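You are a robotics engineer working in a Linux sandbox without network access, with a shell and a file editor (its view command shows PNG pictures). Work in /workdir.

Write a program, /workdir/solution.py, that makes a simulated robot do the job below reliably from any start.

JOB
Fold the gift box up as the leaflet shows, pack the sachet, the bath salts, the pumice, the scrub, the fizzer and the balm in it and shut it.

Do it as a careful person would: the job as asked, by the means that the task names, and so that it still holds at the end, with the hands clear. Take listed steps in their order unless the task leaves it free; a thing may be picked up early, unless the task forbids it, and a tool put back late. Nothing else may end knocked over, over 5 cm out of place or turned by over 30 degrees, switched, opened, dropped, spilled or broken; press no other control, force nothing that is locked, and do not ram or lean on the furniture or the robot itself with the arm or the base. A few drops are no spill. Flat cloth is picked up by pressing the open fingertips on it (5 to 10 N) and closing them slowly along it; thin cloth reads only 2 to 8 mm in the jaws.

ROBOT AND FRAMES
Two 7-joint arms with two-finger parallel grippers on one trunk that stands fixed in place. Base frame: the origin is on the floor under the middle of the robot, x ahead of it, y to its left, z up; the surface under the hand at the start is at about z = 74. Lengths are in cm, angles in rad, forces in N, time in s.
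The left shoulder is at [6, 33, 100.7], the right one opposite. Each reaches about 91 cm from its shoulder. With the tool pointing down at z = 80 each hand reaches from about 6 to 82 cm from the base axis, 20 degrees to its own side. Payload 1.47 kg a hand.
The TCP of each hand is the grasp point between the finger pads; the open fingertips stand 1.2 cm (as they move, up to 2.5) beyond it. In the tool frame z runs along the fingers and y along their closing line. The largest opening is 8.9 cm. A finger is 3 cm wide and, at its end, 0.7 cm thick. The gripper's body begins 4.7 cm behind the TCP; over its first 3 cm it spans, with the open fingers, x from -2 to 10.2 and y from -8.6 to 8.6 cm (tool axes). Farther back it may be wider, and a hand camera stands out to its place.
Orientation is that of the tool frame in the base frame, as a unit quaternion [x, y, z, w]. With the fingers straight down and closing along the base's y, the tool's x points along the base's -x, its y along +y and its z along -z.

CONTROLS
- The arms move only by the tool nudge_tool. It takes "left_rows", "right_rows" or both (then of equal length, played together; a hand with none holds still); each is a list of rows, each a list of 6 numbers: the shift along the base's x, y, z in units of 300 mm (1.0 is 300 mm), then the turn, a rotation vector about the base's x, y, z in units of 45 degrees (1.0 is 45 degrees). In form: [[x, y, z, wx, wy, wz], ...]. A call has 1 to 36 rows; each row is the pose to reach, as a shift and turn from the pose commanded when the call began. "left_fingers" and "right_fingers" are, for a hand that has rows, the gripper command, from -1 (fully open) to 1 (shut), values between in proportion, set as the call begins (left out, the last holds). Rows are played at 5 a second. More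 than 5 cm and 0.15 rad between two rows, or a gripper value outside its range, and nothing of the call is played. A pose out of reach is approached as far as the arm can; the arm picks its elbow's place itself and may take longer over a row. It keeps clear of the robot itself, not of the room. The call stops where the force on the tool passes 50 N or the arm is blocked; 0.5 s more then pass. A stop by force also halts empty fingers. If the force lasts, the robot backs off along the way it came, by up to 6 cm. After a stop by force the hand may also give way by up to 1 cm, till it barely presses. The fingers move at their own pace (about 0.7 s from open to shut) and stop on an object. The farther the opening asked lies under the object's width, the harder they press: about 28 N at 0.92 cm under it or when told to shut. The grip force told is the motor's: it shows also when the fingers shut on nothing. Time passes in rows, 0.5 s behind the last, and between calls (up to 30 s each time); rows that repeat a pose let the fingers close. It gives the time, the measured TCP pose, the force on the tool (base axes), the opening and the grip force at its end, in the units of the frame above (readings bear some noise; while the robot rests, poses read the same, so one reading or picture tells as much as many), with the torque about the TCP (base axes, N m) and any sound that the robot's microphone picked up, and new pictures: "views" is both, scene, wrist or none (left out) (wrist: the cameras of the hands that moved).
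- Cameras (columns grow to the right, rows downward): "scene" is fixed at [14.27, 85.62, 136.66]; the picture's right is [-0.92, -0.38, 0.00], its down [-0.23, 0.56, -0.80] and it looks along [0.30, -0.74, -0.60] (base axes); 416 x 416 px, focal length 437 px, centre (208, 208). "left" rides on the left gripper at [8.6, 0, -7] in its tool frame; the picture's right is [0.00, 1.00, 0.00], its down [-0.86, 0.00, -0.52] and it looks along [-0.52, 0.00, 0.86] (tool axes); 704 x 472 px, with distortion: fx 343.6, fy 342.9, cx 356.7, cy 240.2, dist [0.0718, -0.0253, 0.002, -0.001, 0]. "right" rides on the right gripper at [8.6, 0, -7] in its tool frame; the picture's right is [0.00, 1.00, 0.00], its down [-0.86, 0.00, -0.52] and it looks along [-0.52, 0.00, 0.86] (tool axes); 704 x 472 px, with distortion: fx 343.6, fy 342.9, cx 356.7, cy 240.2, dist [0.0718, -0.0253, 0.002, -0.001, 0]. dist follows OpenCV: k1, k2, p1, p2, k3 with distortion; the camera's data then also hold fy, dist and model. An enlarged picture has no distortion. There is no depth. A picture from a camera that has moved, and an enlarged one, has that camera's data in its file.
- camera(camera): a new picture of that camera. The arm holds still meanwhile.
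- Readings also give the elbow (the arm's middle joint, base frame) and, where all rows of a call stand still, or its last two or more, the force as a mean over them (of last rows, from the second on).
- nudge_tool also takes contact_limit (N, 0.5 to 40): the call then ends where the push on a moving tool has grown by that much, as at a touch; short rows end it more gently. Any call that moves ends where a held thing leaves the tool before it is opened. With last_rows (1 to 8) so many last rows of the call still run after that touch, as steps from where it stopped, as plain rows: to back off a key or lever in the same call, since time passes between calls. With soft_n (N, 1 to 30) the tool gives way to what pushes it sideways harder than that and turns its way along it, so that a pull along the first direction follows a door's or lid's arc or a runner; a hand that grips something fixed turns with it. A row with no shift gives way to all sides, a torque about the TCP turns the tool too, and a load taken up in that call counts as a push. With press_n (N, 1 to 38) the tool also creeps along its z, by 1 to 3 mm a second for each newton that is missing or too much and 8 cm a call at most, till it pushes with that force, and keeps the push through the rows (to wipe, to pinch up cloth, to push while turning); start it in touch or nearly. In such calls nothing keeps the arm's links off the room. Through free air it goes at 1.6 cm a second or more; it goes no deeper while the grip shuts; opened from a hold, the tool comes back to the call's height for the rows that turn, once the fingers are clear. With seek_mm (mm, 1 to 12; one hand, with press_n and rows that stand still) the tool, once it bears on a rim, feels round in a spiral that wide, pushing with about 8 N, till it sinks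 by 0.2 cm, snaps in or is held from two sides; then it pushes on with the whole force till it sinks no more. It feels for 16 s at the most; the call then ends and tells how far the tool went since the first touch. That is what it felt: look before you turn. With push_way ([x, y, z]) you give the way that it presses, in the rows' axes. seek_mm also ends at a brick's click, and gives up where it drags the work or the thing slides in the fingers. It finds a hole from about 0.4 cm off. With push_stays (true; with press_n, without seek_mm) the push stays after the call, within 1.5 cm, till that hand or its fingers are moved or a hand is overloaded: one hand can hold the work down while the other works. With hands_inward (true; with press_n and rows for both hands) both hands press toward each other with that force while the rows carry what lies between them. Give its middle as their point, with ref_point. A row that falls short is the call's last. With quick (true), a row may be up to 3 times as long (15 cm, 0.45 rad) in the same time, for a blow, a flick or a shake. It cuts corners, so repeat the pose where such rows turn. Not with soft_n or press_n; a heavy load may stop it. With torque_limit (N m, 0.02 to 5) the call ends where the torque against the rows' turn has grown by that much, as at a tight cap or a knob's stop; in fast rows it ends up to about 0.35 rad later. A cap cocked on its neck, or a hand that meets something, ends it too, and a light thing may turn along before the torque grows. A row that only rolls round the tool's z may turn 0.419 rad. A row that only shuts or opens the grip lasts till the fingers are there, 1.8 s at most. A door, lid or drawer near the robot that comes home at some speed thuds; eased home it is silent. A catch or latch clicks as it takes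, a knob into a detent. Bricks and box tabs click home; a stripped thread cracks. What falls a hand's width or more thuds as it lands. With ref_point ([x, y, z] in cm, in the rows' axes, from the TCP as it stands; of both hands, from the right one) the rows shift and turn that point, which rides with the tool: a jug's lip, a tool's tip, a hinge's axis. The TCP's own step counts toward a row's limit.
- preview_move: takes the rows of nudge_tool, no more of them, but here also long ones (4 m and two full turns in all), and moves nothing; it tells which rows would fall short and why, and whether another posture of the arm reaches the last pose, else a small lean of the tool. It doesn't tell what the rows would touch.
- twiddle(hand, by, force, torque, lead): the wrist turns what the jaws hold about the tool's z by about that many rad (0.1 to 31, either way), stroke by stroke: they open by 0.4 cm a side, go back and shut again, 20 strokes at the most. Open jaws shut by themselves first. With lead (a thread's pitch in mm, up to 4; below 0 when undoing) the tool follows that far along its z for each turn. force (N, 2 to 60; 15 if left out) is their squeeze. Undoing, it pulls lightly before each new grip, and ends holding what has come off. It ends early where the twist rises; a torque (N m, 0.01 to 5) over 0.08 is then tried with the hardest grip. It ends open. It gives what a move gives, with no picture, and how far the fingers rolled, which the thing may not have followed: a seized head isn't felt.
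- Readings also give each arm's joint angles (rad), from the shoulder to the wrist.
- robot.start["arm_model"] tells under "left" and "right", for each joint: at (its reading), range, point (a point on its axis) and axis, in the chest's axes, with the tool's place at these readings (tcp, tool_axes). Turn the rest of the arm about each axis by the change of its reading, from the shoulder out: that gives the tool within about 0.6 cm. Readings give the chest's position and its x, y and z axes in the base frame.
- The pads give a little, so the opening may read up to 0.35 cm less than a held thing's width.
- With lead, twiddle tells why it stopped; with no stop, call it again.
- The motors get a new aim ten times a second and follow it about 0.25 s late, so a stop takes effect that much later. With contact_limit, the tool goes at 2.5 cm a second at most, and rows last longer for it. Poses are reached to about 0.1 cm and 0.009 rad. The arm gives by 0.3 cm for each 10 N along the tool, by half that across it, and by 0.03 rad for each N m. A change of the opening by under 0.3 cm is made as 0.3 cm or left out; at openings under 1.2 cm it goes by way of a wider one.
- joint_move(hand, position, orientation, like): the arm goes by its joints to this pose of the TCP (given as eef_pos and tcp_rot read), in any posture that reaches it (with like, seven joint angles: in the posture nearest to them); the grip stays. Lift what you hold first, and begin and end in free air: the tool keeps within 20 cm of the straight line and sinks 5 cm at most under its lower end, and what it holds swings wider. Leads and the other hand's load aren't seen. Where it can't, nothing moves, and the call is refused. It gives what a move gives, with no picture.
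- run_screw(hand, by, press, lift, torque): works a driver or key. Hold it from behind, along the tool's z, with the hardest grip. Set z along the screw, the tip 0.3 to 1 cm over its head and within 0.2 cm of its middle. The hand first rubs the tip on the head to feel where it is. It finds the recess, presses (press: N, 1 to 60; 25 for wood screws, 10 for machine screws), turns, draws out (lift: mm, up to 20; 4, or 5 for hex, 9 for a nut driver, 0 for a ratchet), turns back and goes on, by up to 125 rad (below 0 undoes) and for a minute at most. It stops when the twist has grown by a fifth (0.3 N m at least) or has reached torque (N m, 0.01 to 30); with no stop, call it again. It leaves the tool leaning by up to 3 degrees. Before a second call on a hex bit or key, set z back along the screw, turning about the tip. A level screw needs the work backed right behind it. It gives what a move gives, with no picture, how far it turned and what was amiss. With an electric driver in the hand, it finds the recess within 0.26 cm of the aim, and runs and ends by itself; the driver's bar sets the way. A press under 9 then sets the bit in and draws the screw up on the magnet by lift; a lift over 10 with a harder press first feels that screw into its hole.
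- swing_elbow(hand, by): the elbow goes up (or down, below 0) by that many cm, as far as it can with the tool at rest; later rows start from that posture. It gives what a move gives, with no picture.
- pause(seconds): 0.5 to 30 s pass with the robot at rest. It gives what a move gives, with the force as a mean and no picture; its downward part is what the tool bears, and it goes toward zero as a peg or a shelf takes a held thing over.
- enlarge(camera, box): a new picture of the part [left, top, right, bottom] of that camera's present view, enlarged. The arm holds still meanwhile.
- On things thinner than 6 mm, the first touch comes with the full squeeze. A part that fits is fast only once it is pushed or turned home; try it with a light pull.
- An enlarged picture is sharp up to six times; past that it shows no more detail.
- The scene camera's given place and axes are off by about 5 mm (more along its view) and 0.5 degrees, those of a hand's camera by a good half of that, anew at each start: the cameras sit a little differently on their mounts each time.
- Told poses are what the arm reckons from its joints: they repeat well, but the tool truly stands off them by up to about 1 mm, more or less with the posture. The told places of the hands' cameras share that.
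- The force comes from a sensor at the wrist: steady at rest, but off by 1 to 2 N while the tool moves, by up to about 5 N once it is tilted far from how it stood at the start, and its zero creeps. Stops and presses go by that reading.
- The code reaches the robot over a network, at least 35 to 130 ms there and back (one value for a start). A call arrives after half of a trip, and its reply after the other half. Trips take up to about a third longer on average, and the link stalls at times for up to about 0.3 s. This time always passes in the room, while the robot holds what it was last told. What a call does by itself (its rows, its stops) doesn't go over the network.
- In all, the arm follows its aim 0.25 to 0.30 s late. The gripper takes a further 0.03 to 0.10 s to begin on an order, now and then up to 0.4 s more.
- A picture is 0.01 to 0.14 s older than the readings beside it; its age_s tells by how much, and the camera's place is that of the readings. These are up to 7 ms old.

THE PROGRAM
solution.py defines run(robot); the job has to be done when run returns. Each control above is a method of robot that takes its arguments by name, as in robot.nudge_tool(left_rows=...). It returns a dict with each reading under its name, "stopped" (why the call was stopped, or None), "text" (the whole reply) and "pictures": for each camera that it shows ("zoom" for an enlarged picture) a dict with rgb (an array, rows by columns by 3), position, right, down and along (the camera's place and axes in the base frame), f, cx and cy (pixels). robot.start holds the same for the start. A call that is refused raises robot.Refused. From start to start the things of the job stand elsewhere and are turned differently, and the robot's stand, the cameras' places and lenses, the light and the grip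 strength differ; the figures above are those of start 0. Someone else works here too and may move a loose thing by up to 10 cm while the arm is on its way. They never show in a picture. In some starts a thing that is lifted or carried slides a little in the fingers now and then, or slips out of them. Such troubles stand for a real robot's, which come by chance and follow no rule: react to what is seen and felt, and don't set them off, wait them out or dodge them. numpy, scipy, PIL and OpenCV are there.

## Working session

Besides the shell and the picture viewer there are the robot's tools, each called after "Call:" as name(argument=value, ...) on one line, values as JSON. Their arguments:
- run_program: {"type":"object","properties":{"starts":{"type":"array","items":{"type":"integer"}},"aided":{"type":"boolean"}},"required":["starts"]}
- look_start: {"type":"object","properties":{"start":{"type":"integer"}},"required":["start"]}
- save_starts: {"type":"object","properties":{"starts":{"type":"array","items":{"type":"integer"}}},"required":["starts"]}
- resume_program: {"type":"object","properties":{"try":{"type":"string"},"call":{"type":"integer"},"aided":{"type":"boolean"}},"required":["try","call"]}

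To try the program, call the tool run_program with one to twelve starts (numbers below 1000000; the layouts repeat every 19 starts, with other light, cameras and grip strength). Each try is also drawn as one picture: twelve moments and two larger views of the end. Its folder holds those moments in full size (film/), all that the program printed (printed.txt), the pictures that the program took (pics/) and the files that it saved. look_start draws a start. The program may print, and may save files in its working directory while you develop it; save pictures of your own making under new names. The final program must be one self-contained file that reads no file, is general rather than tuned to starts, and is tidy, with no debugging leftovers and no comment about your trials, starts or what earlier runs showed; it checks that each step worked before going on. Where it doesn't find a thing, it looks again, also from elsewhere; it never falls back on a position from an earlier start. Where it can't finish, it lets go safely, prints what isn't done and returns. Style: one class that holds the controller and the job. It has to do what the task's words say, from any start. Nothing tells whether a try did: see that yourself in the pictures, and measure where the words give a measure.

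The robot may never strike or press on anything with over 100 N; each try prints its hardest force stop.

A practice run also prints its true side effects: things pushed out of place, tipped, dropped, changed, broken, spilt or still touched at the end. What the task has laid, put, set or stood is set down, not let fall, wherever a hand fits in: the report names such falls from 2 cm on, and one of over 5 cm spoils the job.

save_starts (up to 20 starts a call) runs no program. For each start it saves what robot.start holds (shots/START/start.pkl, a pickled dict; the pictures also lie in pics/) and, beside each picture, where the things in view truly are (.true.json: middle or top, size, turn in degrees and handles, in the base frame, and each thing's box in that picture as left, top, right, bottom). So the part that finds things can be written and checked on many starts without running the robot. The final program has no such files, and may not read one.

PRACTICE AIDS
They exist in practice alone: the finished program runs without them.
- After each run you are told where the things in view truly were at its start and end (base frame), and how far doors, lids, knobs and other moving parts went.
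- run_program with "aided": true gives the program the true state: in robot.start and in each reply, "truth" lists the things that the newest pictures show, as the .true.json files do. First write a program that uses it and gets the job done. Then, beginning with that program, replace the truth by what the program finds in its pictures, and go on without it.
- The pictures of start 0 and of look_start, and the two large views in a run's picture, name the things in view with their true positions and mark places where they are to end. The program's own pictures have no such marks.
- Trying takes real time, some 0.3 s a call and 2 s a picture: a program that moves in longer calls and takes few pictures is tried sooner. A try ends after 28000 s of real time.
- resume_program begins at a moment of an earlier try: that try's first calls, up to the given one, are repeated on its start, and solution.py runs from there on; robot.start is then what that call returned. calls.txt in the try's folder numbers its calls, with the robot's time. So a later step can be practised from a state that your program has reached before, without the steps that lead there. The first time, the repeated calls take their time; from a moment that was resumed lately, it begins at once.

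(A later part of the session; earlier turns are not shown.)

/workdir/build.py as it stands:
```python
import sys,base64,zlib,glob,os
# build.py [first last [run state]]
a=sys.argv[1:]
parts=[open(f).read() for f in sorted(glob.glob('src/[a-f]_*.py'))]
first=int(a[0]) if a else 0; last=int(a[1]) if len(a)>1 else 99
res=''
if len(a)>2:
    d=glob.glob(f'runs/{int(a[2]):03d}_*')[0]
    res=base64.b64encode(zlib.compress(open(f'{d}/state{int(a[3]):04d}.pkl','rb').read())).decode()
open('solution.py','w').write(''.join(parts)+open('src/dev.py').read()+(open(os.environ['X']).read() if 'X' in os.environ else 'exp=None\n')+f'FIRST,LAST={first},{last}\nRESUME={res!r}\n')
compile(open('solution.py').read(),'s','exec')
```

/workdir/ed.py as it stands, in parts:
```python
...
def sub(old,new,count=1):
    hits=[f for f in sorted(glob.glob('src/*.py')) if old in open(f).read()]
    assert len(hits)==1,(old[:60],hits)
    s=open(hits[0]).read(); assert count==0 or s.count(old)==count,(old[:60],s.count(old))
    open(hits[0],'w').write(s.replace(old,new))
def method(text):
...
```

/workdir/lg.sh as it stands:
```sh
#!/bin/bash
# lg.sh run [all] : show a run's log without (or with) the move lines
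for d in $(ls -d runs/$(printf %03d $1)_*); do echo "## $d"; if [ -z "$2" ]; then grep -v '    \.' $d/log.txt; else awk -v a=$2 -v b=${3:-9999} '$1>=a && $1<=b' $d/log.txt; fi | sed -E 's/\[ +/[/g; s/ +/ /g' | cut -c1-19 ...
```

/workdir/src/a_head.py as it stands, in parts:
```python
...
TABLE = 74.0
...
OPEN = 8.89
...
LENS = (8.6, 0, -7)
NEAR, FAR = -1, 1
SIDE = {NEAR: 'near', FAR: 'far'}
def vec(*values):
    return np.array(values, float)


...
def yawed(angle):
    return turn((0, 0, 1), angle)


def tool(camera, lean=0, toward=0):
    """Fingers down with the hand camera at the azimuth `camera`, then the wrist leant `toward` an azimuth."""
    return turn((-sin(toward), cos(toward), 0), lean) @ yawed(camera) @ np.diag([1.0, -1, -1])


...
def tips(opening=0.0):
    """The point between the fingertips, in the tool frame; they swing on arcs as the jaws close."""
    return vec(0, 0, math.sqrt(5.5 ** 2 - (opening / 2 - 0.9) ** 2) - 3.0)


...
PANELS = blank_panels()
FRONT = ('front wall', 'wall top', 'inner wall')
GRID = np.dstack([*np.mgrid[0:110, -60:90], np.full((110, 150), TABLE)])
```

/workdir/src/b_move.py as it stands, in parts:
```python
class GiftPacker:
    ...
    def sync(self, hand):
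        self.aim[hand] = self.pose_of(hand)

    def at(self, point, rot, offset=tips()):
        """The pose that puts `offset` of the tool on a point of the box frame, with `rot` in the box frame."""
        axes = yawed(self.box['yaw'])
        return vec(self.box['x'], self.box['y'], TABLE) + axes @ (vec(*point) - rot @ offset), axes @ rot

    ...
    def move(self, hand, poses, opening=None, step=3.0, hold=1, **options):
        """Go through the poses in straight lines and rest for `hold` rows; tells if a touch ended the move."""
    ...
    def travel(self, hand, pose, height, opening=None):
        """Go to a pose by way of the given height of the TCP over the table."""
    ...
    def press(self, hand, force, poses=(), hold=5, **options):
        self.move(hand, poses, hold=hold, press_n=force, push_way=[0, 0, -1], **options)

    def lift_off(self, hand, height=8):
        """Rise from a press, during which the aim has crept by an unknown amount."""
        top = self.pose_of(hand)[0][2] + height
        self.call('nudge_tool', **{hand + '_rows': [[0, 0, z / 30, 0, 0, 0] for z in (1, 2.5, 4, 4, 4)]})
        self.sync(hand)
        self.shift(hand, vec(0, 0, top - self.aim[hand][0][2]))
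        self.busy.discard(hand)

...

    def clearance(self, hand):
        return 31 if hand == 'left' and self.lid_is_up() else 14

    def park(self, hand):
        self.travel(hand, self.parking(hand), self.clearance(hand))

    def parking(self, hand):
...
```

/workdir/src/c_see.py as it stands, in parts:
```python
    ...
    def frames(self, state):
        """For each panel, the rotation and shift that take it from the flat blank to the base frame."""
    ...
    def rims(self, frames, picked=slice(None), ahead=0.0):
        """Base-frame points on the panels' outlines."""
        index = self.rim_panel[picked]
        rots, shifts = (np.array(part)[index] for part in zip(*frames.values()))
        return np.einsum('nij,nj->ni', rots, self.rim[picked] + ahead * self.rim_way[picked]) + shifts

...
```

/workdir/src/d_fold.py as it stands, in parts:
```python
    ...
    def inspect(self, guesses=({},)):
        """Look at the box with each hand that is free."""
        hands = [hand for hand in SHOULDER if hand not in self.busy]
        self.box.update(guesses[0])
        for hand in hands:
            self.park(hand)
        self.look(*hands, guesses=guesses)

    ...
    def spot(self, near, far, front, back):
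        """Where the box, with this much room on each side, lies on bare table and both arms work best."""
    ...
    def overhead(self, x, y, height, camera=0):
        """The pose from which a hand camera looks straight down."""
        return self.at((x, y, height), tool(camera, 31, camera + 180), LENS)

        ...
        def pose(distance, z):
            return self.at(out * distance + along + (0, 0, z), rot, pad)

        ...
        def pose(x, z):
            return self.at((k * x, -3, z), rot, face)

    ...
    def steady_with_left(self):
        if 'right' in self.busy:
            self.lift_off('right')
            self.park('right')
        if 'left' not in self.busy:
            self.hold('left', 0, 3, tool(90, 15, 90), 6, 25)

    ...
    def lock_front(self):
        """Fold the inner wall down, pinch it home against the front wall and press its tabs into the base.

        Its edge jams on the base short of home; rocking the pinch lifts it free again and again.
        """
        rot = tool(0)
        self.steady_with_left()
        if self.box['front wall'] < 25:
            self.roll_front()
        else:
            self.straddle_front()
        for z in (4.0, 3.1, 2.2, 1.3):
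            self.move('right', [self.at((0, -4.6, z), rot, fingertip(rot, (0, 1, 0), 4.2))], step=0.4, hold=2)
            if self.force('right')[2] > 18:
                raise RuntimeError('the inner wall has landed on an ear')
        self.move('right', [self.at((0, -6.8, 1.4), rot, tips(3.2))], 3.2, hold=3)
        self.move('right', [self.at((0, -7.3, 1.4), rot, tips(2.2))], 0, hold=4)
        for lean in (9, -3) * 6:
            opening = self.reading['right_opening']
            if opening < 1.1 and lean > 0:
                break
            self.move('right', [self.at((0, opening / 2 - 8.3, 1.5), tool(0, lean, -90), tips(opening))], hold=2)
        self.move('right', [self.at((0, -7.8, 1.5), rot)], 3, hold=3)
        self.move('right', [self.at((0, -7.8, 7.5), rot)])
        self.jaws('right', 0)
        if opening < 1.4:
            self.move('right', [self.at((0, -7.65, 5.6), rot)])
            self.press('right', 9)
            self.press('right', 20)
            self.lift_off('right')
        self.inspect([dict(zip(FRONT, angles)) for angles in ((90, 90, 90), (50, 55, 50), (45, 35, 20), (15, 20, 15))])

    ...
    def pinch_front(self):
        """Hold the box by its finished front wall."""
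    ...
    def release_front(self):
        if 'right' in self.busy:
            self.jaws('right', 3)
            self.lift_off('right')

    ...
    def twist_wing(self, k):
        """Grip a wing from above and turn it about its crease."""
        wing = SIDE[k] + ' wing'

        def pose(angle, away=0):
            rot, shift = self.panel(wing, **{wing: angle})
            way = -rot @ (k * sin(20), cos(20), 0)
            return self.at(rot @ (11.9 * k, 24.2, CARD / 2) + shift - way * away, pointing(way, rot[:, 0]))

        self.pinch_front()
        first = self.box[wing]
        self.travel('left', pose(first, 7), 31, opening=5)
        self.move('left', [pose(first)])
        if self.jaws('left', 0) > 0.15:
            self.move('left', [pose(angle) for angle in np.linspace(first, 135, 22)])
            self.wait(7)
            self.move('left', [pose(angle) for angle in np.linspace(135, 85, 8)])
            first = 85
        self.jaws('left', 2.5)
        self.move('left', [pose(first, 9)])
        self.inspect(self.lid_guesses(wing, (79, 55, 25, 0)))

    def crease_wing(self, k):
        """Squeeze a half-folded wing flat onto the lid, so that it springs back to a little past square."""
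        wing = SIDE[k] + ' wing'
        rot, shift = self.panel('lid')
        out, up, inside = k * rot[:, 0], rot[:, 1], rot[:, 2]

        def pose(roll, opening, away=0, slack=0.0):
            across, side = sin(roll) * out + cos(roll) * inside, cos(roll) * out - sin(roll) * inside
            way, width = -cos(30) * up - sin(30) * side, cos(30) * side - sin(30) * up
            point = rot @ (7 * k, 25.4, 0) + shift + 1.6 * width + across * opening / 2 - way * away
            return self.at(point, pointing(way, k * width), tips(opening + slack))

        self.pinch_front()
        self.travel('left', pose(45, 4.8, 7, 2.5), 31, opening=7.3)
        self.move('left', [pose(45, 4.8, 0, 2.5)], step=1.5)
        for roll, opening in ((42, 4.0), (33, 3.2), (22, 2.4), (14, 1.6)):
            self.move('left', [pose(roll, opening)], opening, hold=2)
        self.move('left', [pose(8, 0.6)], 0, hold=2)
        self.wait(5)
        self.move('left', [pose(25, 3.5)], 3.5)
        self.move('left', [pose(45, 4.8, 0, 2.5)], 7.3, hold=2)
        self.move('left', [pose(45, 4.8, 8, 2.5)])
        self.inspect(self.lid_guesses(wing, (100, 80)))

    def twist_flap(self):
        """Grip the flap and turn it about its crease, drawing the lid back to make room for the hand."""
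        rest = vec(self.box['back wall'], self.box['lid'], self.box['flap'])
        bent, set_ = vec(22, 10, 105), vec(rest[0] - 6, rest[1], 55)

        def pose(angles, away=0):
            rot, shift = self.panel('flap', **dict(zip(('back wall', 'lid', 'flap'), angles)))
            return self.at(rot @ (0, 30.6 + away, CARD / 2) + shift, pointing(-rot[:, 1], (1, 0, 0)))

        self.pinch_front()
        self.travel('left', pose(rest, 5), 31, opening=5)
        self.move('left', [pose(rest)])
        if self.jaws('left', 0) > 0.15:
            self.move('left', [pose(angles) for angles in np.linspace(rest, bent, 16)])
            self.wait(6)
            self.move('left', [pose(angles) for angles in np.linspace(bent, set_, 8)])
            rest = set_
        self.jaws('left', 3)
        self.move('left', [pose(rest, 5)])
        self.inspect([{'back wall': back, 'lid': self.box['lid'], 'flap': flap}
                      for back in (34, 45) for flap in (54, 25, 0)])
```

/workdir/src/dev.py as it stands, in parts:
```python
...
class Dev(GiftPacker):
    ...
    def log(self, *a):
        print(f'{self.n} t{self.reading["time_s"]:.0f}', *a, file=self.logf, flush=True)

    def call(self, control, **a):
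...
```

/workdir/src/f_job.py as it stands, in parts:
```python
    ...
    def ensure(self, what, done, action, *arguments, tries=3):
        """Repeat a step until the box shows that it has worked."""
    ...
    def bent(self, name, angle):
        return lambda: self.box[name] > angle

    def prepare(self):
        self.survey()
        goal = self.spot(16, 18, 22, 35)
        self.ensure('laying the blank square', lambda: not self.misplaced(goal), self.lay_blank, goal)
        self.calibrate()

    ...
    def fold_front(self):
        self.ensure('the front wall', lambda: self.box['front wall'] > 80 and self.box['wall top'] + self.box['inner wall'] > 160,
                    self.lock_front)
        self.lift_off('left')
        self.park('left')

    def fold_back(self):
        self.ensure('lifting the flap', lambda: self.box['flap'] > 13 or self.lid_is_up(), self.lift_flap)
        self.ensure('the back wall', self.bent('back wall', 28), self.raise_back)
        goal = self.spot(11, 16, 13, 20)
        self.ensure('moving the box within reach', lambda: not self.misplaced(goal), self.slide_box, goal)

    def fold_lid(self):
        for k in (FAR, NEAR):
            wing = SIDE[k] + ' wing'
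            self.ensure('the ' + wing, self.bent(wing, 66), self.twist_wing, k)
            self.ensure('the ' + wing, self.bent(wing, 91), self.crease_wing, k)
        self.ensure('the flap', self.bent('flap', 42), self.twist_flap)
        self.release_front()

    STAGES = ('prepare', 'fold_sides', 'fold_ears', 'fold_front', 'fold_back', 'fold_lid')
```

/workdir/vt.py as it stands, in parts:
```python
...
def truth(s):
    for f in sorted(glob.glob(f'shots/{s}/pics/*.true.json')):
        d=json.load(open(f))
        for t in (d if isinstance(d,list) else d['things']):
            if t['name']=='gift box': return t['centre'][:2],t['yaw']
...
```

```bash
cd /workdir && ./lg.sh 52 283 361 | cut -c1-130; grep -n "^31[5-8] " runs/052*/calls.txt
```

```text
## runs/052_start18
283 t510 look6 l 52/64 43.75 20.15 -0.9 e(-0.0 -0.1 0.1) fwr89 wt90/71 iw90/110 fl25 nw90 nfe83/90 nbe98 fw88 ffe81/90 fbe89
284 t516 . raise_back l [0.03 17.04 14.8 ] [-0.2 2. 1.2] 8.88 [-0. -0.2 -0.1 2.4 -0. 0.9 -0.1]
285 t518 . raise_back l [0.04 19.97 16.39] [-0. -0.3 -1.5] 0.28 [-0.1 -0.2 -0.1 2.4 -0. 1. -0.2]
286 t522 . raise_back l [-0. 4.1 20.92] [0.4 2. -2.7] 0.28 [0.1 -0.3 0.1 2.3 0. 1.1 0.2]
287 t530 . raise_back l [-0. 4.12 20.92] [0.2 1.9 -2.5] 0.28 [0.1 -0.3 0.1 2.3 0. 1.1 0.2]
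288 t532 . raise_back l [0. 17.57 18.91] [-0.6 -0.8 -0.9] 0.31 [-0. -0.3 -0.1 2.4 -0. 1.1 -0.1]
289 t534 . jaws l [0. 17.61 18.93] [-0.2 -0. -0.5] 4.0 [-0. -0.3 -0.1 2.4 -0. 1.1 -0.1]
290 t535 . travel l [1.1 21.97 30.66] [-0.1 0.2 0.6] 4.0 [-0.1 -0.5 -0.2 2.3 -0. 1.1 -0.2]
291 t536 . travel l [1.09 21.98 30.65] [-0.2 -0.1 0.3] 4.0 [-0.1 -0.5 -0.2 2.3 -0. 1.1 -0.2]
292 t536 look7 l 208/235 43.80 20.14 -1.1 e(0.0 0.0 -0.1) fwr90 wt90/72 iw90/108 bw33 l25 fl3 nw90 nfe83/90 nbe99 fw88 ffe81/90 fb
292 t536 spot [43. 19.]
292 t536 == moving the box within reach
292 t536 == the far wing
293 t540 . travel l [14.11 21.64 28.84] [0.2 -0.1 -0.5] 5.01 [-0.4 1. 0.2 0.4 0.3 2.3 -0.2]
294 t541 . travel l [14.29 21.62 17.79] [0.3 -0.1 -1. ] 5.01 [-0.5 0.8 0.2 1.1 0.2 1.8 -0.4]
295 t543 . twist_wing l [11.85 18.11 12.26] [0.3 -0.2 -0.7] 5.01 [-0.5 0.7 0.2 1.4 0.3 1.6 -0.4]
296 t545 . jaws l [11.85 18.11 12.26] [0. -0.6 -0.5] 0.28 [-0.5 0.7 0.2 1.4 0.3 1.6 -0.4]
297 t550 . twist_wing l [7.33 16.5 13.32] [1.9 0.3 0.9] 0.31 [-0.6 -0.1 0.4 2.4 0.6 0.7 -2.9]
298 t557 . twist_wing l [7.32 16.5 13.31] [2.1 0.6 0.9] 0.31 [-0.6 -0.1 0.4 2.4 0.6 0.7 -2.9]
298 t557 . twist_wing r [-0.03 -7.82 2.08] [-1.5 0.2 1.2] 0.92 [-1.5 -1. 2.1 1.7 1. 1.1 0.3] -7.0
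299 t560 . twist_wing l [9.43 15.85 13.68] [-0.1 -0. -0.3] 0.28 [-0.6 0.2 0.4 2.1 0.2 1. -1.7]
300 t561 . jaws l [9.43 15.85 13.68] [-0.1 -0. -0.4] 2.49 [-0.6 0.2 0.4 2.1 0.2 1. -1.7]
301 t563 . twist_wing l [9.69 17.71 22.55] [-0.1 -0.2 -0.6] 2.49 [-0.6 0.1 0.4 1.9 0.2 1.3 -1.8]
302 t566 . travel l [1.12 21.96 30.64] [0. -0.1 0.3] 2.49 [-0.8 -0.5 0.4 2.3 0.4 1.2 -0.5]
303 t567 . travel l [1.13 22.01 30.64] [0. 0.2 0.1] 2.49 [-0.8 -0.5 0.4 2.3 0.4 1.2 -0.5]
304 t567 look8 l 195/227 43.77 20.11 -1.1 e(-0.0 0.0 -0.1) fwr90 wt90/72 iw90/108 bw34 l22 fl3/-3 nw90 nfe83/90 nbe99 fw88 ffe81/9
304 t567 == the far wing
305 t572 . travel l [11.77 22.85 29.6 ] [0.6 -0.3 -0.6] 7.31 [-0.7 1.1 0.9 0.4 0.1 2.3 0.7]
306 t574 . travel l [11.87 22.97 16.12] [1. -0.2 -0.6] 7.31 [-0.9 1.2 0.9 1. -0. 2. 0.6]
307 t576 . crease_wing l [9.5 17.55 12.5 ] [0.5 -0.6 -0.6] 7.31 [-1.1 1.1 1. 1.4 0. 1.7 0.5]
308 t577 . crease_wing l [9.41 18.19 12.66] [0.6 -0.4 -0.7] 4.03 [-1. 1.1 1. 1.4 -0. 1.7 0.5]
309 t578 . crease_wing l [9.14 18.2 12.76] [1.6 0.1 -0.5] 3.25 [-1. 1.1 1. 1.3 -0.1 1.8 0.4]
310 t580 . crease_wing l [8.78 18.25 12.81] [2.5 -0.3 -0.7] 2.44 [-1. 1.1 1. 1.3 -0.2 1.8 0.2]
311 t581 . crease_wing l [8.64 18.38 12.78] [2.4 -0.1 -0.6] 1.57 [-1. 1.1 1.1 1.3 -0.2 1.8 0.2]
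312 t582 . crease_wing l [8.51 18.67 12.52] [2.2 0.2 -0.4] 0.48 [-1. 1.1 1.1 1.3 -0.3 1.8 0.1]
313 t588 . crease_wing l [8.52 18.69 12.52] [1.8 -0.1 -0.8] 0.48 [-1. 1.1 1.1 1.3 -0.3 1.8 0.1]
314 t589 . crease_wing l [9.03 17.85 13. ] [0.5 -0.3 -0.6] 3.47 [-1. 1.1 1. 1.3 -0.1 1.8 0.3]
315 t591 . crease_wing l [9.46 17.54 12.48] [0.6 -0.4 -0.7] 7.28 [-1.1 1.1 1. 1.4 -0. 1.7 0.6]
316 t592 . crease_wing l [12.32 23.8 16.65] [0.6 -0.3 -0.8] 7.28 [-0.9 1.2 0.9 0.9 -0. 2. 0.6]
317 t594 . travel l [12.17 23.74 26.35] [0.4 -0.1 -0.5] 7.28 [-0.7 1.2 1. 0.3 0. 2.3 0.7]
317 t594 SHORT left 20.98 [-0.677, 1.234, 0.962, 0.335, 0.024, 2.349, 0.7]
318 t597 . travel l [1.1 21.93 30.73] [0.3 0.2 0.1] 7.28 [-2.4 0.7 2.4 2.3 -0.5 1.2 0.2]
319 t597 look9 l 217/237 43.76 20.14 -1.1 e(-0.0 0.0 -0.1) fwr90 wt90/73 iw90/107 bw35/33 l20/24 fl3/-3 nw90 nfe83/90 nbe99 fw88 f
319 t597 == the near wing
320 t600 . travel l [-14.31 22.22 29.15] [0.5 0.1 0.3] 5.01 [-2.7 1.4 2.3 2.5 -0.3 1.4 0. ]
321 t601 . travel l [-14.27 22.24 17.55] [0.7 0. 0.6] 5.01 [-2.9 1.4 2. 2.7 -0.5 1.3 -0.1]
322 t602 . twist_wing l [-11.93 18.38 12.13] [0.8 0.1 0.4] 5.01 [-2.8 1.3 1.8 2.9 -0.6 1. -0.1]
323 t604 . jaws l [-11.93 18.4 12.12] [0.6 0.4 0.5] 0.28 [-2.8 1.3 1.8 2.9 -0.6 1. -0.1]
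324 t610 . twist_wing l [-7.23 16.9 13.23] [-0.5 -0.5 -1.1] 0.31 [-2.6 0.2 2.3 2.4 0.1 1.2 1.9]
326 t620 . twist_wing l [-9.37 16.22 13.69] [0.2 0.2 -0.6] 0.28 [-2.7 0.7 2.4 2.7 -0.3 1. 1.4]
327 t621 . jaws l [-9.37 16.22 13.69] [0.1 -0.2 -0.4] 2.49 [-2.7 0.7 2.4 2.7 -0.3 1. 1.4]
328 t623 . twist_wing l [-9.72 18.56 22.45] [0. -0.8 -0.1] 2.49 [-2.6 0.8 2.4 2.5 -0.3 1.3 1.5]
329 t626 . travel l [1.1 21.89 30.7 ] [0.1 0. 0.5] 2.49 [-2.2 0.9 2.3 2.2 -0.7 1.3 0.3]
330 t627 . travel l [1.11 21.91 30.7 ] [0. -0. 0.2] 2.49 [-2.2 0.9 2.3 2.2 -0.7 1.3 0.3]
331 t627 look10 l 204/238 43.79 20.13 -1.1 e(-0.0 0.0 -0.1) fwr90 wt90/74 iw90/106 bw35 l18/21 fl3/-3 nw90 nfe83/90 nbe99 nwg78 fw
331 t627 == the near wing
332 t631 . travel l [-11.96 23.55 29.88] [1. 0.1 0.1] 7.25 [-2.4 1.8 2. 2.4 -0.4 1.5 -0.5]
333 t632 . travel l [-11.9 23.54 15.75] [0.7 -0.2 1. ] 7.25 [-2.6 1.7 1.6 2.5 -0.6 1.4 -0.8]
334 t634 . crease_wing l [-9.44 17.89 12.29] [0.5 0.3 0.7] 7.25 [-2.6 1.7 1.5 2.7 -0.7 1.2 -0.8]
335 t636 . crease_wing l [-9.31 18.54 12.49] [0.3 -0. 0.9] 3.95 [-2.6 1.7 1.5 2.7 -0.7 1.2 -0.7]
336 t637 . crease_wing l [-9.07 18.62 12.61] [-0.7 0.1 1.3] 3.16 [-2.7 1.7 1.5 2.7 -0.8 1.1 -0.6]
337 t638 . crease_wing l [-8.76 18.62 12.65] [-1.8 0.3 1. ] 2.41 [-2.7 1.6 1.5 2.8 -0.8 1. -0.4]
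338 t640 . crease_wing l [-8.63 18.78 12.53] [-1.8 0.3 1.5] 1.71 [-2.7 1.5 1.6 2.8 -0.8 1. -0.2]
339 t641 . crease_wing l [-8.48 19.08 12.3 ] [-1.5 0.7 1.4] 0.45 [-2.8 1.5 1.6 2.9 -0.8 0.9 -0.1]
340 t646 . crease_wing r [0.04 -7.84 2.02] [2. -1.4 0.3] 0.95 [-1.5 -1. 2.1 1.7 1. 1.1 0.4] -7.0
341 t648 . crease_wing l [-9. 18.27 12.81] [0.3 -0.1 0.8] 3.47 [-2.7 1.6 1.5 2.8 -0.8 1.1 -0.4]
342 t649 . crease_wing l [-9.38 17.99 12.31] [0.6 -0.1 0.9] 7.28 [-2.6 1.7 1.5 2.7 -0.8 1.2 -0.8]
343 t651 . crease_wing l [-12.27 24.37 16.27] [0.8 -0.2 1. ] 7.28 [-2.6 1.7 1.6 2.5 -0.6 1.4 -0.8]
344 t654 . travel l [1.21 21.99 30.68] [-0.1 0.7 0.1] 7.28 [-2.4 0.7 2.4 2.2 -0.5 1.2 0.2]
345 t655 . travel l [1.16 21.94 30.67] [-0.4 0. 0.2] 7.28 [-2.4 0.7 2.4 2.3 -0.5 1.2 0.2]
346 t655 look11 l 212/236 43.79 20.12 -1.1 e(-0.0 0.0 -0.1) fwr90 wt90/74 iw90/106 bw35 l19/22 fl3/-3 nw90 nfe83/90 nbe99 nwg100 f
346 t655 == the flap
347 t658 . travel l [0.03 25.24 28.99] [0.2 -0.4 0. ] 5.01 [-2. 0.7 1.8 1.9 -0.1 1.5 -0.1]
348 t659 . travel l [-0.02 25.22 21.29] [0.4 -0.2 -0.2] 5.01 [-2. 0.8 1.7 2. -0.2 1.4 -0.2]
349 t660 . twist_flap l [0.02 22.43 17.18] [0.5 -0.2 -0.3] 5.01 [-2. 0.8 1.6 2.2 -0.2 1.2 -0.2]
350 t662 . jaws l [0.01 22.43 17.17] [0.4 -0.3 -0.2] 0.28 [-2. 0.8 1.6 2.2 -0.2 1.2 -0.2]
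351 t666 . twist_flap l [0.04 23.8 11.75] [-1.8 -2. 0.4] 0.31 [-2.1 -0. 2.3 2.5 -1. 1.1 0.8]
352 t672 . twist_flap l [0.02 23.8 11.75] [-1.6 -2.1 0.6] 0.31 [-2.1 -0. 2.3 2.5 -1. 1.1 0.8]
352 t672 . twist_flap r [-0.02 -7.78 2.02] [0.2 1.7 -0.1] 0.92 [-1.5 -1. 2.1 1.7 1. 1.1 0.3] -7.0
353 t675 . twist_flap l [0.03 22.17 16.07] [-0.6 -0.3 -0.1] 0.28 [-2.2 0.4 2.2 2.4 -0.6 1.1 0.3]
354 t677 . jaws l [0.04 22.15 16.07] [-0.5 -0.2 -0.2] 3.0 [-2.2 0.4 2.2 2.4 -0.6 1.1 0.3]
355 t678 . twist_flap l [-0.03 21.09 20.97] [-0.5 -0.4 0. ] 3.0 [-2.2 0.5 2.3 2.3 -0.6 1.2 0.3]
356 t680 . travel l [1.11 21.93 30.77] [-0.4 0.1 0.5] 3.0 [-2.3 0.8 2.3 2.2 -0.6 1.3 0.3]
357 t681 . travel l [1.11 21.91 30.75] [-0.3 -0.1 0.3] 3.0 [-2.3 0.8 2.3 2.2 -0.6 1.3 0.3]
358 t681 look12 l 289/318 43.75 20.12 -1.2 e(-0.1 0.0 -0.2) fwr90 wt90/74 iw90/106 bw25 l23/21 fl52/55 nw90 nfe83/90 nbe99 nwg100 
359 t683 . jaws r [0.04 -7.81 2.01] [-0.2 0.2 0.1] 3.05 [-1.5 -1. 2.1 1.7 1. 1.1 0.3] -7.0
360 t685 . release_front r [0.06 -7.79 6. ] [-0.2 0.1 0.2] 3.05 [-1.4 -0.9 2. 1.6 0.9 1.2 0.4] -8.0
361 t686 . shift r [0. -7.77 10.04] [0.1 0.2 0.1] 3.05 [-1.4 -0.9 2. 1.6 0.9 1.2 0.4] -9.0
315:315 591.0 s nudge_tool
316:316 592.5 s nudge_tool
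317:317 594.0 s nudge_tool
318:318 597.0 s nudge_tool
```

```bash
cd /workdir && python3 - <<'E'
from ed import *
s=open('src/d_fold.py').read()
a=s.index("        for lean in (9, -3) * 6:"); b=s.index("        self.inspect([dict(zip(FRONT, angles))")
s=s[:a]+'''        for _ in range(7):
            opening = self.reading['right_opening']
            for lean in (8, -1):
                self.move('right', [self.at((0, opening / 2 - 8.35, 1.5), tool(0, lean, -90), tips(opening))], hold=2)
            if self.reading['right_opening'] < 1.05:
                self.press('right', 15)
                self.press('right', 30)
                if self.clicks >= 2:
                    break
                self.sync('right')
        self.sync('right')
        self.move('right', [self.at((0, -7.8, 1.6), rot)], 2, hold=3)
        if self.clicks >= 2:
            self.press('right', 20)
        self.lift_off('right')
'''+s[b:]
open('src/d_fold.py','w').write(s)
sub("""lambda: self.box['front wall'] > 80 and self.box['wall top'] + self.box['inner wall'] > 160,
                    self.lock_front)""","""lambda: self.clicks >= 2 and self.box['front wall'] > 80, self.lock_front)""")
sub("""        rot = tool(0)
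        self.steady_with_left()
        if self.box['front wall'] < 25:""","""        rot, self.clicks = tool(0), 0
        self.steady_with_left()
        if self.box['front wall'] < 25:""")
method('''
    def clearance(self, hand):
        """The height at which a hand may cross the box; the right one never comes near the raised lid."""
        top = self.rims(self.frames(self.box))[:, 2].max() - TABLE
        return max(14, top + 5) if hand == 'left' else 14
''')
sub("self.travel('left', pose(first, 7), 31, opening=5)","self.travel('left', pose(first, 6), self.clearance('left'), 5)")
sub("self.travel('left', pose(45, 4.8, 7, 2.5), 31, opening=7.3)","self.travel('left', pose(45, 4.8, 7, 2.5), self.clearance('left'), 7.3)")
sub("self.travel('left', pose(rest, 5), 31, opening=5)","self.travel('left', pose(rest, 5), self.clearance('left'), 5)")
method('''
    def carried(self, pose, goal, yaw=0.0):
        """The poses through which a hand at `pose` takes the box to the goal and turns it to this heading."""
        (place, rot), start = pose, vec(self.box['x'], self.box['y'], 0)
        spins = ((t, yawed((yaw - self.box['yaw']) * t)) for t in np.linspace(0, 1, 9)[1:])
        poses = [(start + t * (vec(*goal, 0) - start) + spin @ (place - start), spin @ rot) for t, spin in spins]
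        self.box.update(x=goal[0], y=goal[1], yaw=yaw)
        return poses

    def misplaced(self, goal, yaw=0.0):
        return math.dist(goal, (self.box['x'], self.box['y'])) > 2 or abs(self.box['yaw'] - yaw) > 4

    def slide_box(self, goal, yaw):
        self.pinch_front()
        self.move('right', self.carried(self.aim['right'], goal, yaw), step=1)
        self.inspect()
''')
sub("""        goal = self.spot(11, 16, 13, 20)
        self.ensure('moving the box within reach', lambda: not self.misplaced(goal), self.slide_box, goal)
""","")
method('''
    def bring_round(self, yaw):
        goal = self.spot(10, 16, 14, 20)
        self.ensure('moving the box within reach', lambda: not self.misplaced(goal, yaw), self.slide_box, goal, yaw)
'''.replace('bring_round','fold_lid').replace("(self, yaw)","(self)") if 0 else '''
    def fold_lid(self):
        x, _ = self.spot(*FOOTPRINT)
        for k, yaw in ((FAR, np.clip(1.5 * (x - 36), 0, 32)), (NEAR, np.clip(x - 54, -12, 0))):
            wing = SIDE[k] + ' wing'
            self.bring_round(yaw)
            self.ensure('the ' + wing, self.bent(wing, 66), self.twist_wing, k)
            self.ensure('the ' + wing, self.bent(wing, 91), self.crease_wing, k)
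        self.bring_round(0)
        self.ensure('the flap', self.bent('flap', 42), self.twist_flap)
        self.release_front()

    def bring_round(self, yaw):
        goal = self.spot(*FOOTPRINT)
        self.ensure('moving the box within reach', lambda: not self.misplaced(goal, yaw), self.slide_box, goal, yaw)
''')
sub("FRONT = (","FOOTPRINT = (10, 16, 14, 20)\nFRONT = (")
E
cat > x.py <<'E'
def exp(s):
    s.prepare()
    items=[t for n,t in s.truth.items() if n in ('sachet','bath salts','pumice','scrub','fizzer','balm')]
    c=np.mean([t['centre'] for t in items],0)
    s.travel('left',s.overhead(2,24,40),14)
    for k,(x,y,z,lean) in enumerate(((45,-14,48,25),(62,-14,42,33),(min(c[0],72),max(c[1],-26),32,31))):
        rot=tool(0,lean,180)
        try: s.travel('right',(vec(x,y,TABLE+z)-rot@LENS,rot),14,OPEN)
        except RuntimeError as e: print(e)
        r=s.call('camera',camera='right'); s.log('view',k,s.reading['right_joint angles'],s.reading['right_elbow'])
        pickle.dump((r['pictures']['right'],s.box,s.truth),open(f'tray{k}.pkl','wb'))
E
X=x.py python3 build.py 0 0
```

```text
(no output)
```

Call:
run_program(starts=[1,5,12,13], aided=true)

```text
start 1: the program ran to its end; ended at 81 s after 53 calls; force stops 0; side effects: none; picture: runs/055_start1/film.png
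truly, at the start (base frame, cm): gift box middle [67.9, 23.4, 74.1], turned 38.0 degrees; sachet middle [58.6, -13.4, 75.6], turned 65.0 degrees; gift box inside top [67.8, 23.6, 74.3], turned 38.0 degrees; bath salts middle [78.1, -14.5, 75.7], turned 56.0 degrees; pumice middle [66.2, -17.9, 75.5], turned 61.0 degrees; scrub middle [74.0, -22.0, 75.6], turned 53.0 degrees; fizzer middle [62.8, -5.8, 75.6], turned 61.0 degrees; balm middle [70.5, -10.2, 75.4], turned 71.0 degrees; gift box left back ear middle [51.9, 24.2, 74.1], turned to 0.0 degrees (shut 90.0, open 0.0); gift box left side middle [58.4, 16.0, 74.1], turned to 0.0 degrees (shut 90.0, open 0.0); gift box left lid wing middle [46.2, 33.0, 74.1], turned to 0.0 degrees (shut 90.0, open 0.0); pink toiletry tray middle [68.3, -14.0, 74.6], turned 61.0 degrees; gift box left front ear middle [65.1, 7.5, 74.1], turned to -0.0 degrees (shut 90.0, open 0.0); gift box back wall middle [61.3, 31.7, 74.1], turned to -0.0 degrees (shut 90.0, open 0.0); gift box lid middle [55.1, 39.6, 74.1], turned to -0.0 degrees (shut 90.0, open 0.0); gift box front wall middle [74.4, 15.1, 74.1], turned to -0.0 degrees (shut 90.0, open 0.0)
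truly, at the end (base frame, cm): gift box middle [67.8, 23.3, 74.1], turned 38.0 degrees; sachet middle [58.6, -13.4, 75.6], turned 65.0 degrees; gift box inside top [67.7, 23.5, 74.3], turned 38.0 degrees; bath salts middle [78.1, -14.5, 75.7], turned 56.0 degrees; pumice middle [66.2, -17.9, 75.5], turned 61.0 degrees; scrub middle [74.0, -22.0, 75.6], turned 53.0 degrees; fizzer middle [62.8, -5.8, 75.6], turned 61.0 degrees; balm middle [70.5, -10.2, 75.4], turned 71.0 degrees; pink toiletry tray middle [68.3, -14.0, 74.6], turned 61.0 degrees; gift box right lid wing middle [63.6, 46.6, 74.2], turned to 0.0 degrees (shut 90.0, open 0.0); gift box left front ear middle [64.9, 7.4, 74.2], turned to 0.0 degrees (shut 90.0, open 0.0); gift box right back ear middle [70.8, 39.0, 74.2], turned to 0.0 degrees (shut 90.0, open 0.0); gift box lid middle [55.1, 39.6, 74.2], turned to -0.0 degrees (shut 90.0, open 0.0); gift box lid flap middle [49.2, 47.2, 74.1], turned to -0.0 degrees (shut 90.0, open 0.0); gift box back wall middle [61.3, 31.7, 74.2], turned to 0.0 degrees (shut 90.0, open 0.0); gift box inner wall middle [77.6, 10.7, 74.2], turned to -0.0 degrees (shut 90.0, open 0.0)
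truly, parts that move: gift box left back ear turns from 90 (shut) to 0 (open) degrees: 0 at the start, 0 to 0 on the way, 0 at the end; gift box left side turns from 90 (shut) to 0 (open) degrees: 0 at the start, 0 to 0 on the way, 0 at the end; gift box left lid wing turns from 90 (shut) to 0 (open) degrees: 0 at the start, 0 to 0 on the way, 0 at the end; gift box left front ear turns from 90 (shut) to 0 (open) degrees: -0 at the start, -0 to -0 on the way, 0 at the end; gift box back wall turns from 90 (shut) to 0 (open) degrees: -0 at the start, -0 to -0 on the way, 0 at the end; gift box lid turns from 90 (shut) to 0 (open) degrees: -0 at the start, -0 to -0 on the way, -0 at the end; gift box front wall turns from 90 (shut) to 0 (open) degrees: -0 at the start, -0 to -0 on the way, 0 at the end; gift box right back ear turns from 90 (shut) to 0 (open) degrees: 0 at the start, 0 to 0 on the way, 0 at the end
done 53 80.8

start 5: the program ran to its end; ended at 80 s after 53 calls; force stops 0; side effects: none; picture: runs/055_start5/film.png
truly, at the start (base frame, cm): gift box middle [44.0, 20.7, 74.1], turned 35.0 degrees; sachet middle [57.7, -27.7, 75.6], turned -167.0 degrees; gift box inside top [43.9, 20.8, 74.3], turned 35.0 degrees; bath salts middle [46.6, -11.7, 75.7], turned -176.0 degrees; pumice middle [56.6, -19.0, 75.5], turned -171.0 degrees; scrub middle [55.1, -10.3, 75.6], turned -179.0 degrees; fizzer middle [49.2, -29.1, 75.6], turned -171.0 degrees; balm middle [47.9, -20.4, 75.4], turned -161.0 degrees; gift box left front ear middle [40.3, 5.0, 74.1], turned to -0.0 degrees (shut 90.0, open 0.0); gift box left side middle [34.2, 13.8, 74.1], turned to 0.0 degrees (shut 90.0, open 0.0); pink toiletry tray middle [52.2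, -19.7, 74.6], turned -171.0 degrees; gift box front wall middle [50.1, 12.0, 74.1], turned to -0.0 degrees (shut 90.0, open 0.0); gift box wall top middle [51.7, 9.8, 74.1], turned to -0.0 degrees (shut 90.0, open 0.0); gift box inner wall middle [53.2, 7.6, 74.1], turned to -0.0 degrees (shut 90.0, open 0.0); gift box left back ear middle [28.1, 22.4, 74.1], turned to 0.0 degrees (shut 90.0, open 0.0); gift box back wall middle [38.0, 29.4, 74.1], turned to -0.0 degrees (shut 90.0, open 0.0)
truly, at the end (base frame, cm): gift box middle [44.8, 20.3, 74.2], turned 34.0 degrees; sachet middle [57.7, -27.7, 75.6], turned -167.0 degrees; gift box inside top [44.7, 20.5, 74.3], turned 34.0 degrees; bath salts middle [46.6, -11.7, 75.7], turned -176.0 degrees; pumice middle [56.6, -19.0, 75.5], turned -171.0 degrees; scrub middle [55.1, -10.3, 75.6], turned -179.0 degrees; fizzer middle [49.2, -29.1, 75.6], turned -171.0 degrees; balm middle [47.9, -20.4, 75.4], turned -161.0 degrees; pink toiletry tray middle [52.2, -19.7, 74.6], turned -171.0 degrees; gift box right lid wing middle [42.4, 43.9, 74.2], turned to 0.0 degrees (shut 90.0, open 0.0); gift box right back ear middle [49.0, 35.8, 74.2], turned to 0.0 degrees (shut 90.0, open 0.0); gift box lid middle [33.4, 37.5, 74.2], turned to -0.0 degrees (shut 90.0, open 0.0); gift box back wall middle [39.0, 29.1, 74.2], turned to 0.0 degrees (shut 90.0, open 0.0); gift box left front ear middle [40.7, 4.7, 74.2], turned to 0.0 degrees (shut 90.0, open 0.0); gift box lid flap middle [28.1, 45.5, 74.1], turned to 0.0 degrees (shut 90.0, open 0.0); gift box inner wall middle [53.7, 7.0, 74.2], turned to -0.0 degrees (shut 90.0, open 0.0)
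truly, parts that move: gift box left front ear turns from 90 (shut) to 0 (open) degrees: -0 at the start, -0 to -0 on the way, 0 at the end; gift box left side turns from 90 (shut) to 0 (open) degrees: 0 at the start, 0 to 0 on the way, 0 at the end; gift box front wall turns from 90 (shut) to 0 (open) degrees: -0 at the start, -0 to -0 on the way, 0 at the end; gift box wall top turns from 90 (shut) to 0 (open) degrees: -0 at the start, -0 to -0 on the way, -0 at the end; gift box inner wall turns from 90 (shut) to 0 (open) degrees: -0 at the start, -0 to -0 on the way, -0 at the end; gift box left back ear turns from 90 (shut) to 0 (open) degrees: 0 at the start, 0 to 0 on the way, 0 at the end; gift box back wall turns from 90 (shut) to 0 (open) degrees: -0 at the start, -0 to -0 on the way, 0 at the end; gift box right back ear turns from 90 (shut) to 0 (open) degrees: 0 at the start, 0 to 0 on the way, 0 at the end
done 53 79.4

start 12: the program ran to its end; ended at 93 s after 57 calls; force stops 1, the hardest at 87 N; side effects: none; picture: runs/055_start12/film.png
truly, at the start (base frame, cm): gift box middle [46.7, 19.7, 74.1], turned 5.0 degrees; sachet middle [30.1, -23.6, 75.6], turned 75.0 degrees; gift box inside top [46.7, 19.9, 74.3], turned 5.0 degrees; bath salts middle [49.5, -21.4, 75.7], turned 66.0 degrees; pumice middle [38.3, -26.7, 75.5], turned 71.0 degrees; scrub middle [46.7, -29.5, 75.6], turned 63.0 degrees; fizzer middle [33.0, -15.4, 75.6], turned 71.0 degrees; balm middle [41.3, -18.4, 75.4], turned 81.0 degrees; gift box inner wall middle [48.1, 3.7, 74.1], turned to -0.0 degrees (shut 90.0, open 0.0); gift box wall top middle [47.8, 6.4, 74.1], turned to -0.0 degrees (shut 90.0, open 0.0); gift box front wall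 middle [47.6, 9.1, 74.1], turned to -0.0 degrees (shut 90.0, open 0.0); gift box left front ear middle [35.6, 7.9, 74.1], turned to -0.0 degrees (shut 90.0, open 0.0); gift box right front ear middle [59.6, 10.0, 74.1], turned to -0.0 degrees (shut 90.0, open 0.0); gift box leaflet middle [72.8, 9.5, 87.3], turned -85.0 degrees; gift box left side middle [34.7, 18.6, 74.1], turned to 0.0 degrees (shut 90.0, open 0.0); gift box right side middle [58.7, 20.7, 74.1], turned to 0.0 degrees (shut 90.0, open 0.0)
truly, at the end (base frame, cm): gift box middle [43.7, 19.2, 74.2], turned 3.0 degrees; sachet middle [30.1, -23.6, 75.6], turned 75.0 degrees; gift box inside top [43.7, 19.4, 74.3], turned 3.0 degrees; bath salts middle [49.5, -21.4, 75.7], turned 66.0 degrees; pumice middle [38.3, -26.7, 75.5], turned 71.0 degrees; scrub middle [46.7, -29.5, 75.6], turned 63.0 degrees; fizzer middle [33.0, -15.4, 75.6], turned 71.0 degrees; balm middle [41.3, -18.4, 75.4], turned 81.0 degrees; pink toiletry tray middle [39.8, -22.6, 74.6], turned 71.0 degrees; gift box lid middle [42.8, 39.8, 74.1], turned to 0.0 degrees (shut 90.0, open 0.0); gift box lid flap middle [42.4, 49.4, 74.1], turned to -0.0 degrees (shut 90.0, open 0.0); gift box left lid wing middle [31.8, 39.6, 74.2], turned to 0.0 degrees (shut 90.0, open 0.0); gift box right lid wing middle [53.9, 40.6, 74.2], turned to 0.0 degrees (shut 90.0, open 0.0); gift box back wall middle [43.3, 29.8, 74.2], turned to -0.0 degrees (shut 90.0, open 0.0); gift box left back ear middle [31.2, 29.2, 74.2], turned to 0.0 degrees (shut 90.0, open 0.0); gift box inner wall middle [44.5, 3.2, 74.2], turned to -0.0 degrees (shut 90.0, open 0.0)
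truly, parts that move: gift box inner wall turns from 90 (shut) to 0 (open) degrees: -0 at the start, -0 to -0 on the way, -0 at the end; gift box wall top turns from 90 (shut) to 0 (open) degrees: -0 at the start, -0 to -0 on the way, -0 at the end; gift box front wall turns from 90 (shut) to 0 (open) degrees: -0 at the start, -0 to -0 on the way, 0 at the end; gift box left front ear turns from 90 (shut) to 0 (open) degrees: -0 at the start, -0 to -0 on the way, 0 at the end; gift box right front ear turns from 90 (shut) to 0 (open) degrees: -0 at the start, -0 to -0 on the way, 0 at the end; gift box left side turns from 90 (shut) to 0 (open) degrees: 0 at the start, 0 to 0 on the way, 0 at the end; gift box right side turns from 90 (shut) to 0 (open) degrees: 0 at the start, 0 to 0 on the way, 0 at the end; gift box lid turns from 90 (shut) to 0 (open) degrees: 0 at the start, 0 to 0 on the way, 0 at the end
done 57 93.0

start 13: the program ran to its end; ended at 80 s after 55 calls; force stops 0; side effects: none; picture: runs/055_start13/film.png
truly, at the start (base frame, cm): gift box middle [53.7, 25.8, 74.1], turned -23.0 degrees; sachet middle [57.9, -7.2, 75.6], turned -8.0 degrees; gift box inside top [53.7, 26.0, 74.3], turned -23.0 degrees; bath salts middle [62.7, -26.2, 75.7], turned -17.0 degrees; pumice middle [55.9, -15.8, 75.5], turned -12.0 degrees; scrub middle [54.2, -24.4, 75.6], turned -20.0 degrees; fizzer middle [66.5, -9.0, 75.6], turned -12.0 degrees; balm middle [64.6, -17.6, 75.4], turned -2.0 degrees; gift box inner wall middle [47.5, 11.0, 74.1], turned to -0.0 degrees (shut 90.0, open 0.0); gift box wall top middle [48.5, 13.5, 74.1], turned to -0.0 degrees (shut 90.0, open 0.0); pink toiletry tray middle [60.2, -16.7, 74.6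], turned -12.0 degrees; gift box front wall middle [49.6, 16.0, 74.1], turned to -0.0 degrees (shut 90.0, open 0.0); gift box left front ear middle [38.4, 20.5, 74.1], turned to -0.0 degrees (shut 90.0, open 0.0); gift box right front ear middle [60.6, 11.2, 74.1], turned to -0.0 degrees (shut 90.0, open 0.0); gift box left side middle [42.5, 30.5, 74.1], turned to 0.0 degrees (shut 90.0, open 0.0); gift box right side middle [64.8, 21.1, 74.1], turned to 0.0 degrees (shut 90.0, open 0.0)
truly, at the end (base frame, cm): gift box middle [44.2, 21.9, 74.2], turned -8.0 degrees; sachet middle [57.9, -7.2, 75.6], turned -8.0 degrees; gift box inside top [44.3, 22.1, 74.3], turned -8.0 degrees; bath salts middle [62.7, -26.2, 75.7], turned -17.0 degrees; pumice middle [55.9, -15.8, 75.5], turned -12.0 degrees; gift box right front ear middle [54.7, 9.6, 74.2], turned to 0.0 degrees (shut 90.0, open 0.0); gift box back wall middle [45.7, 32.4, 74.2], turned to 0.0 degrees (shut 90.0, open 0.0); gift box inner wall middle [42.0, 6.1, 74.2], turned to -0.0 degrees (shut 90.0, open 0.0); gift box wall top middle [42.4, 8.8, 74.2], turned to -0.0 degrees (shut 90.0, open 0.0); gift box front wall middle [42.8, 11.5, 74.2], turned to 0.0 degrees (shut 90.0, open 0.0); gift box left back ear middle [33.8, 34.1, 74.2], turned to 0.0 degrees (shut 90.0, open 0.0); gift box lid middle [47.1, 42.4, 74.2], turned to -0.0 degrees (shut 90.0, open 0.0); gift box left lid wing middle [36.2, 44.2, 74.2], turned to 0.0 degrees (shut 90.0, open 0.0); gift box right back ear middle [57.6, 30.7, 74.2], turned to 0.0 degrees (shut 90.0, open 0.0); gift box left side middle [32.3, 23.6, 74.2], turned to 0.0 degrees (shut 90.0, open 0.0); gift box right side middle [56.2, 20.3, 74.2], turned to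 0.0 degrees (shut 90.0, open 0.0)
truly, parts that move: gift box inner wall turns from 90 (shut) to 0 (open) degrees: -0 at the start, -0 to -0 on the way, -0 at the end; gift box wall top turns from 90 (shut) to 0 (open) degrees: -0 at the start, -0 to -0 on the way, -0 at the end; gift box front wall turns from 90 (shut) to 0 (open) degrees: -0 at the start, -0 to -0 on the way, 0 at the end; gift box left front ear turns from 90 (shut) to 0 (open) degrees: -0 at the start, -0 to -0 on the way, -0 at the end; gift box right front ear turns from 90 (shut) to 0 (open) degrees: -0 at the start, -0 to -0 on the way, 0 at the end; gift box left side turns from 90 (shut) to 0 (open) degrees: 0 at the start, 0 to 0 on the way, 0 at the end; gift box right side turns from 90 (shut) to 0 (open) degrees: 0 at the start, 0 to 0 on the way, 0 at the end; gift box left back ear turns from 90 (shut) to 0 (open) degrees: 0 at the start, 0 to 0 on the way, 0 at the end
run > exp > prepare > ensure > ensure TimeoutError('laying the blank square')
```

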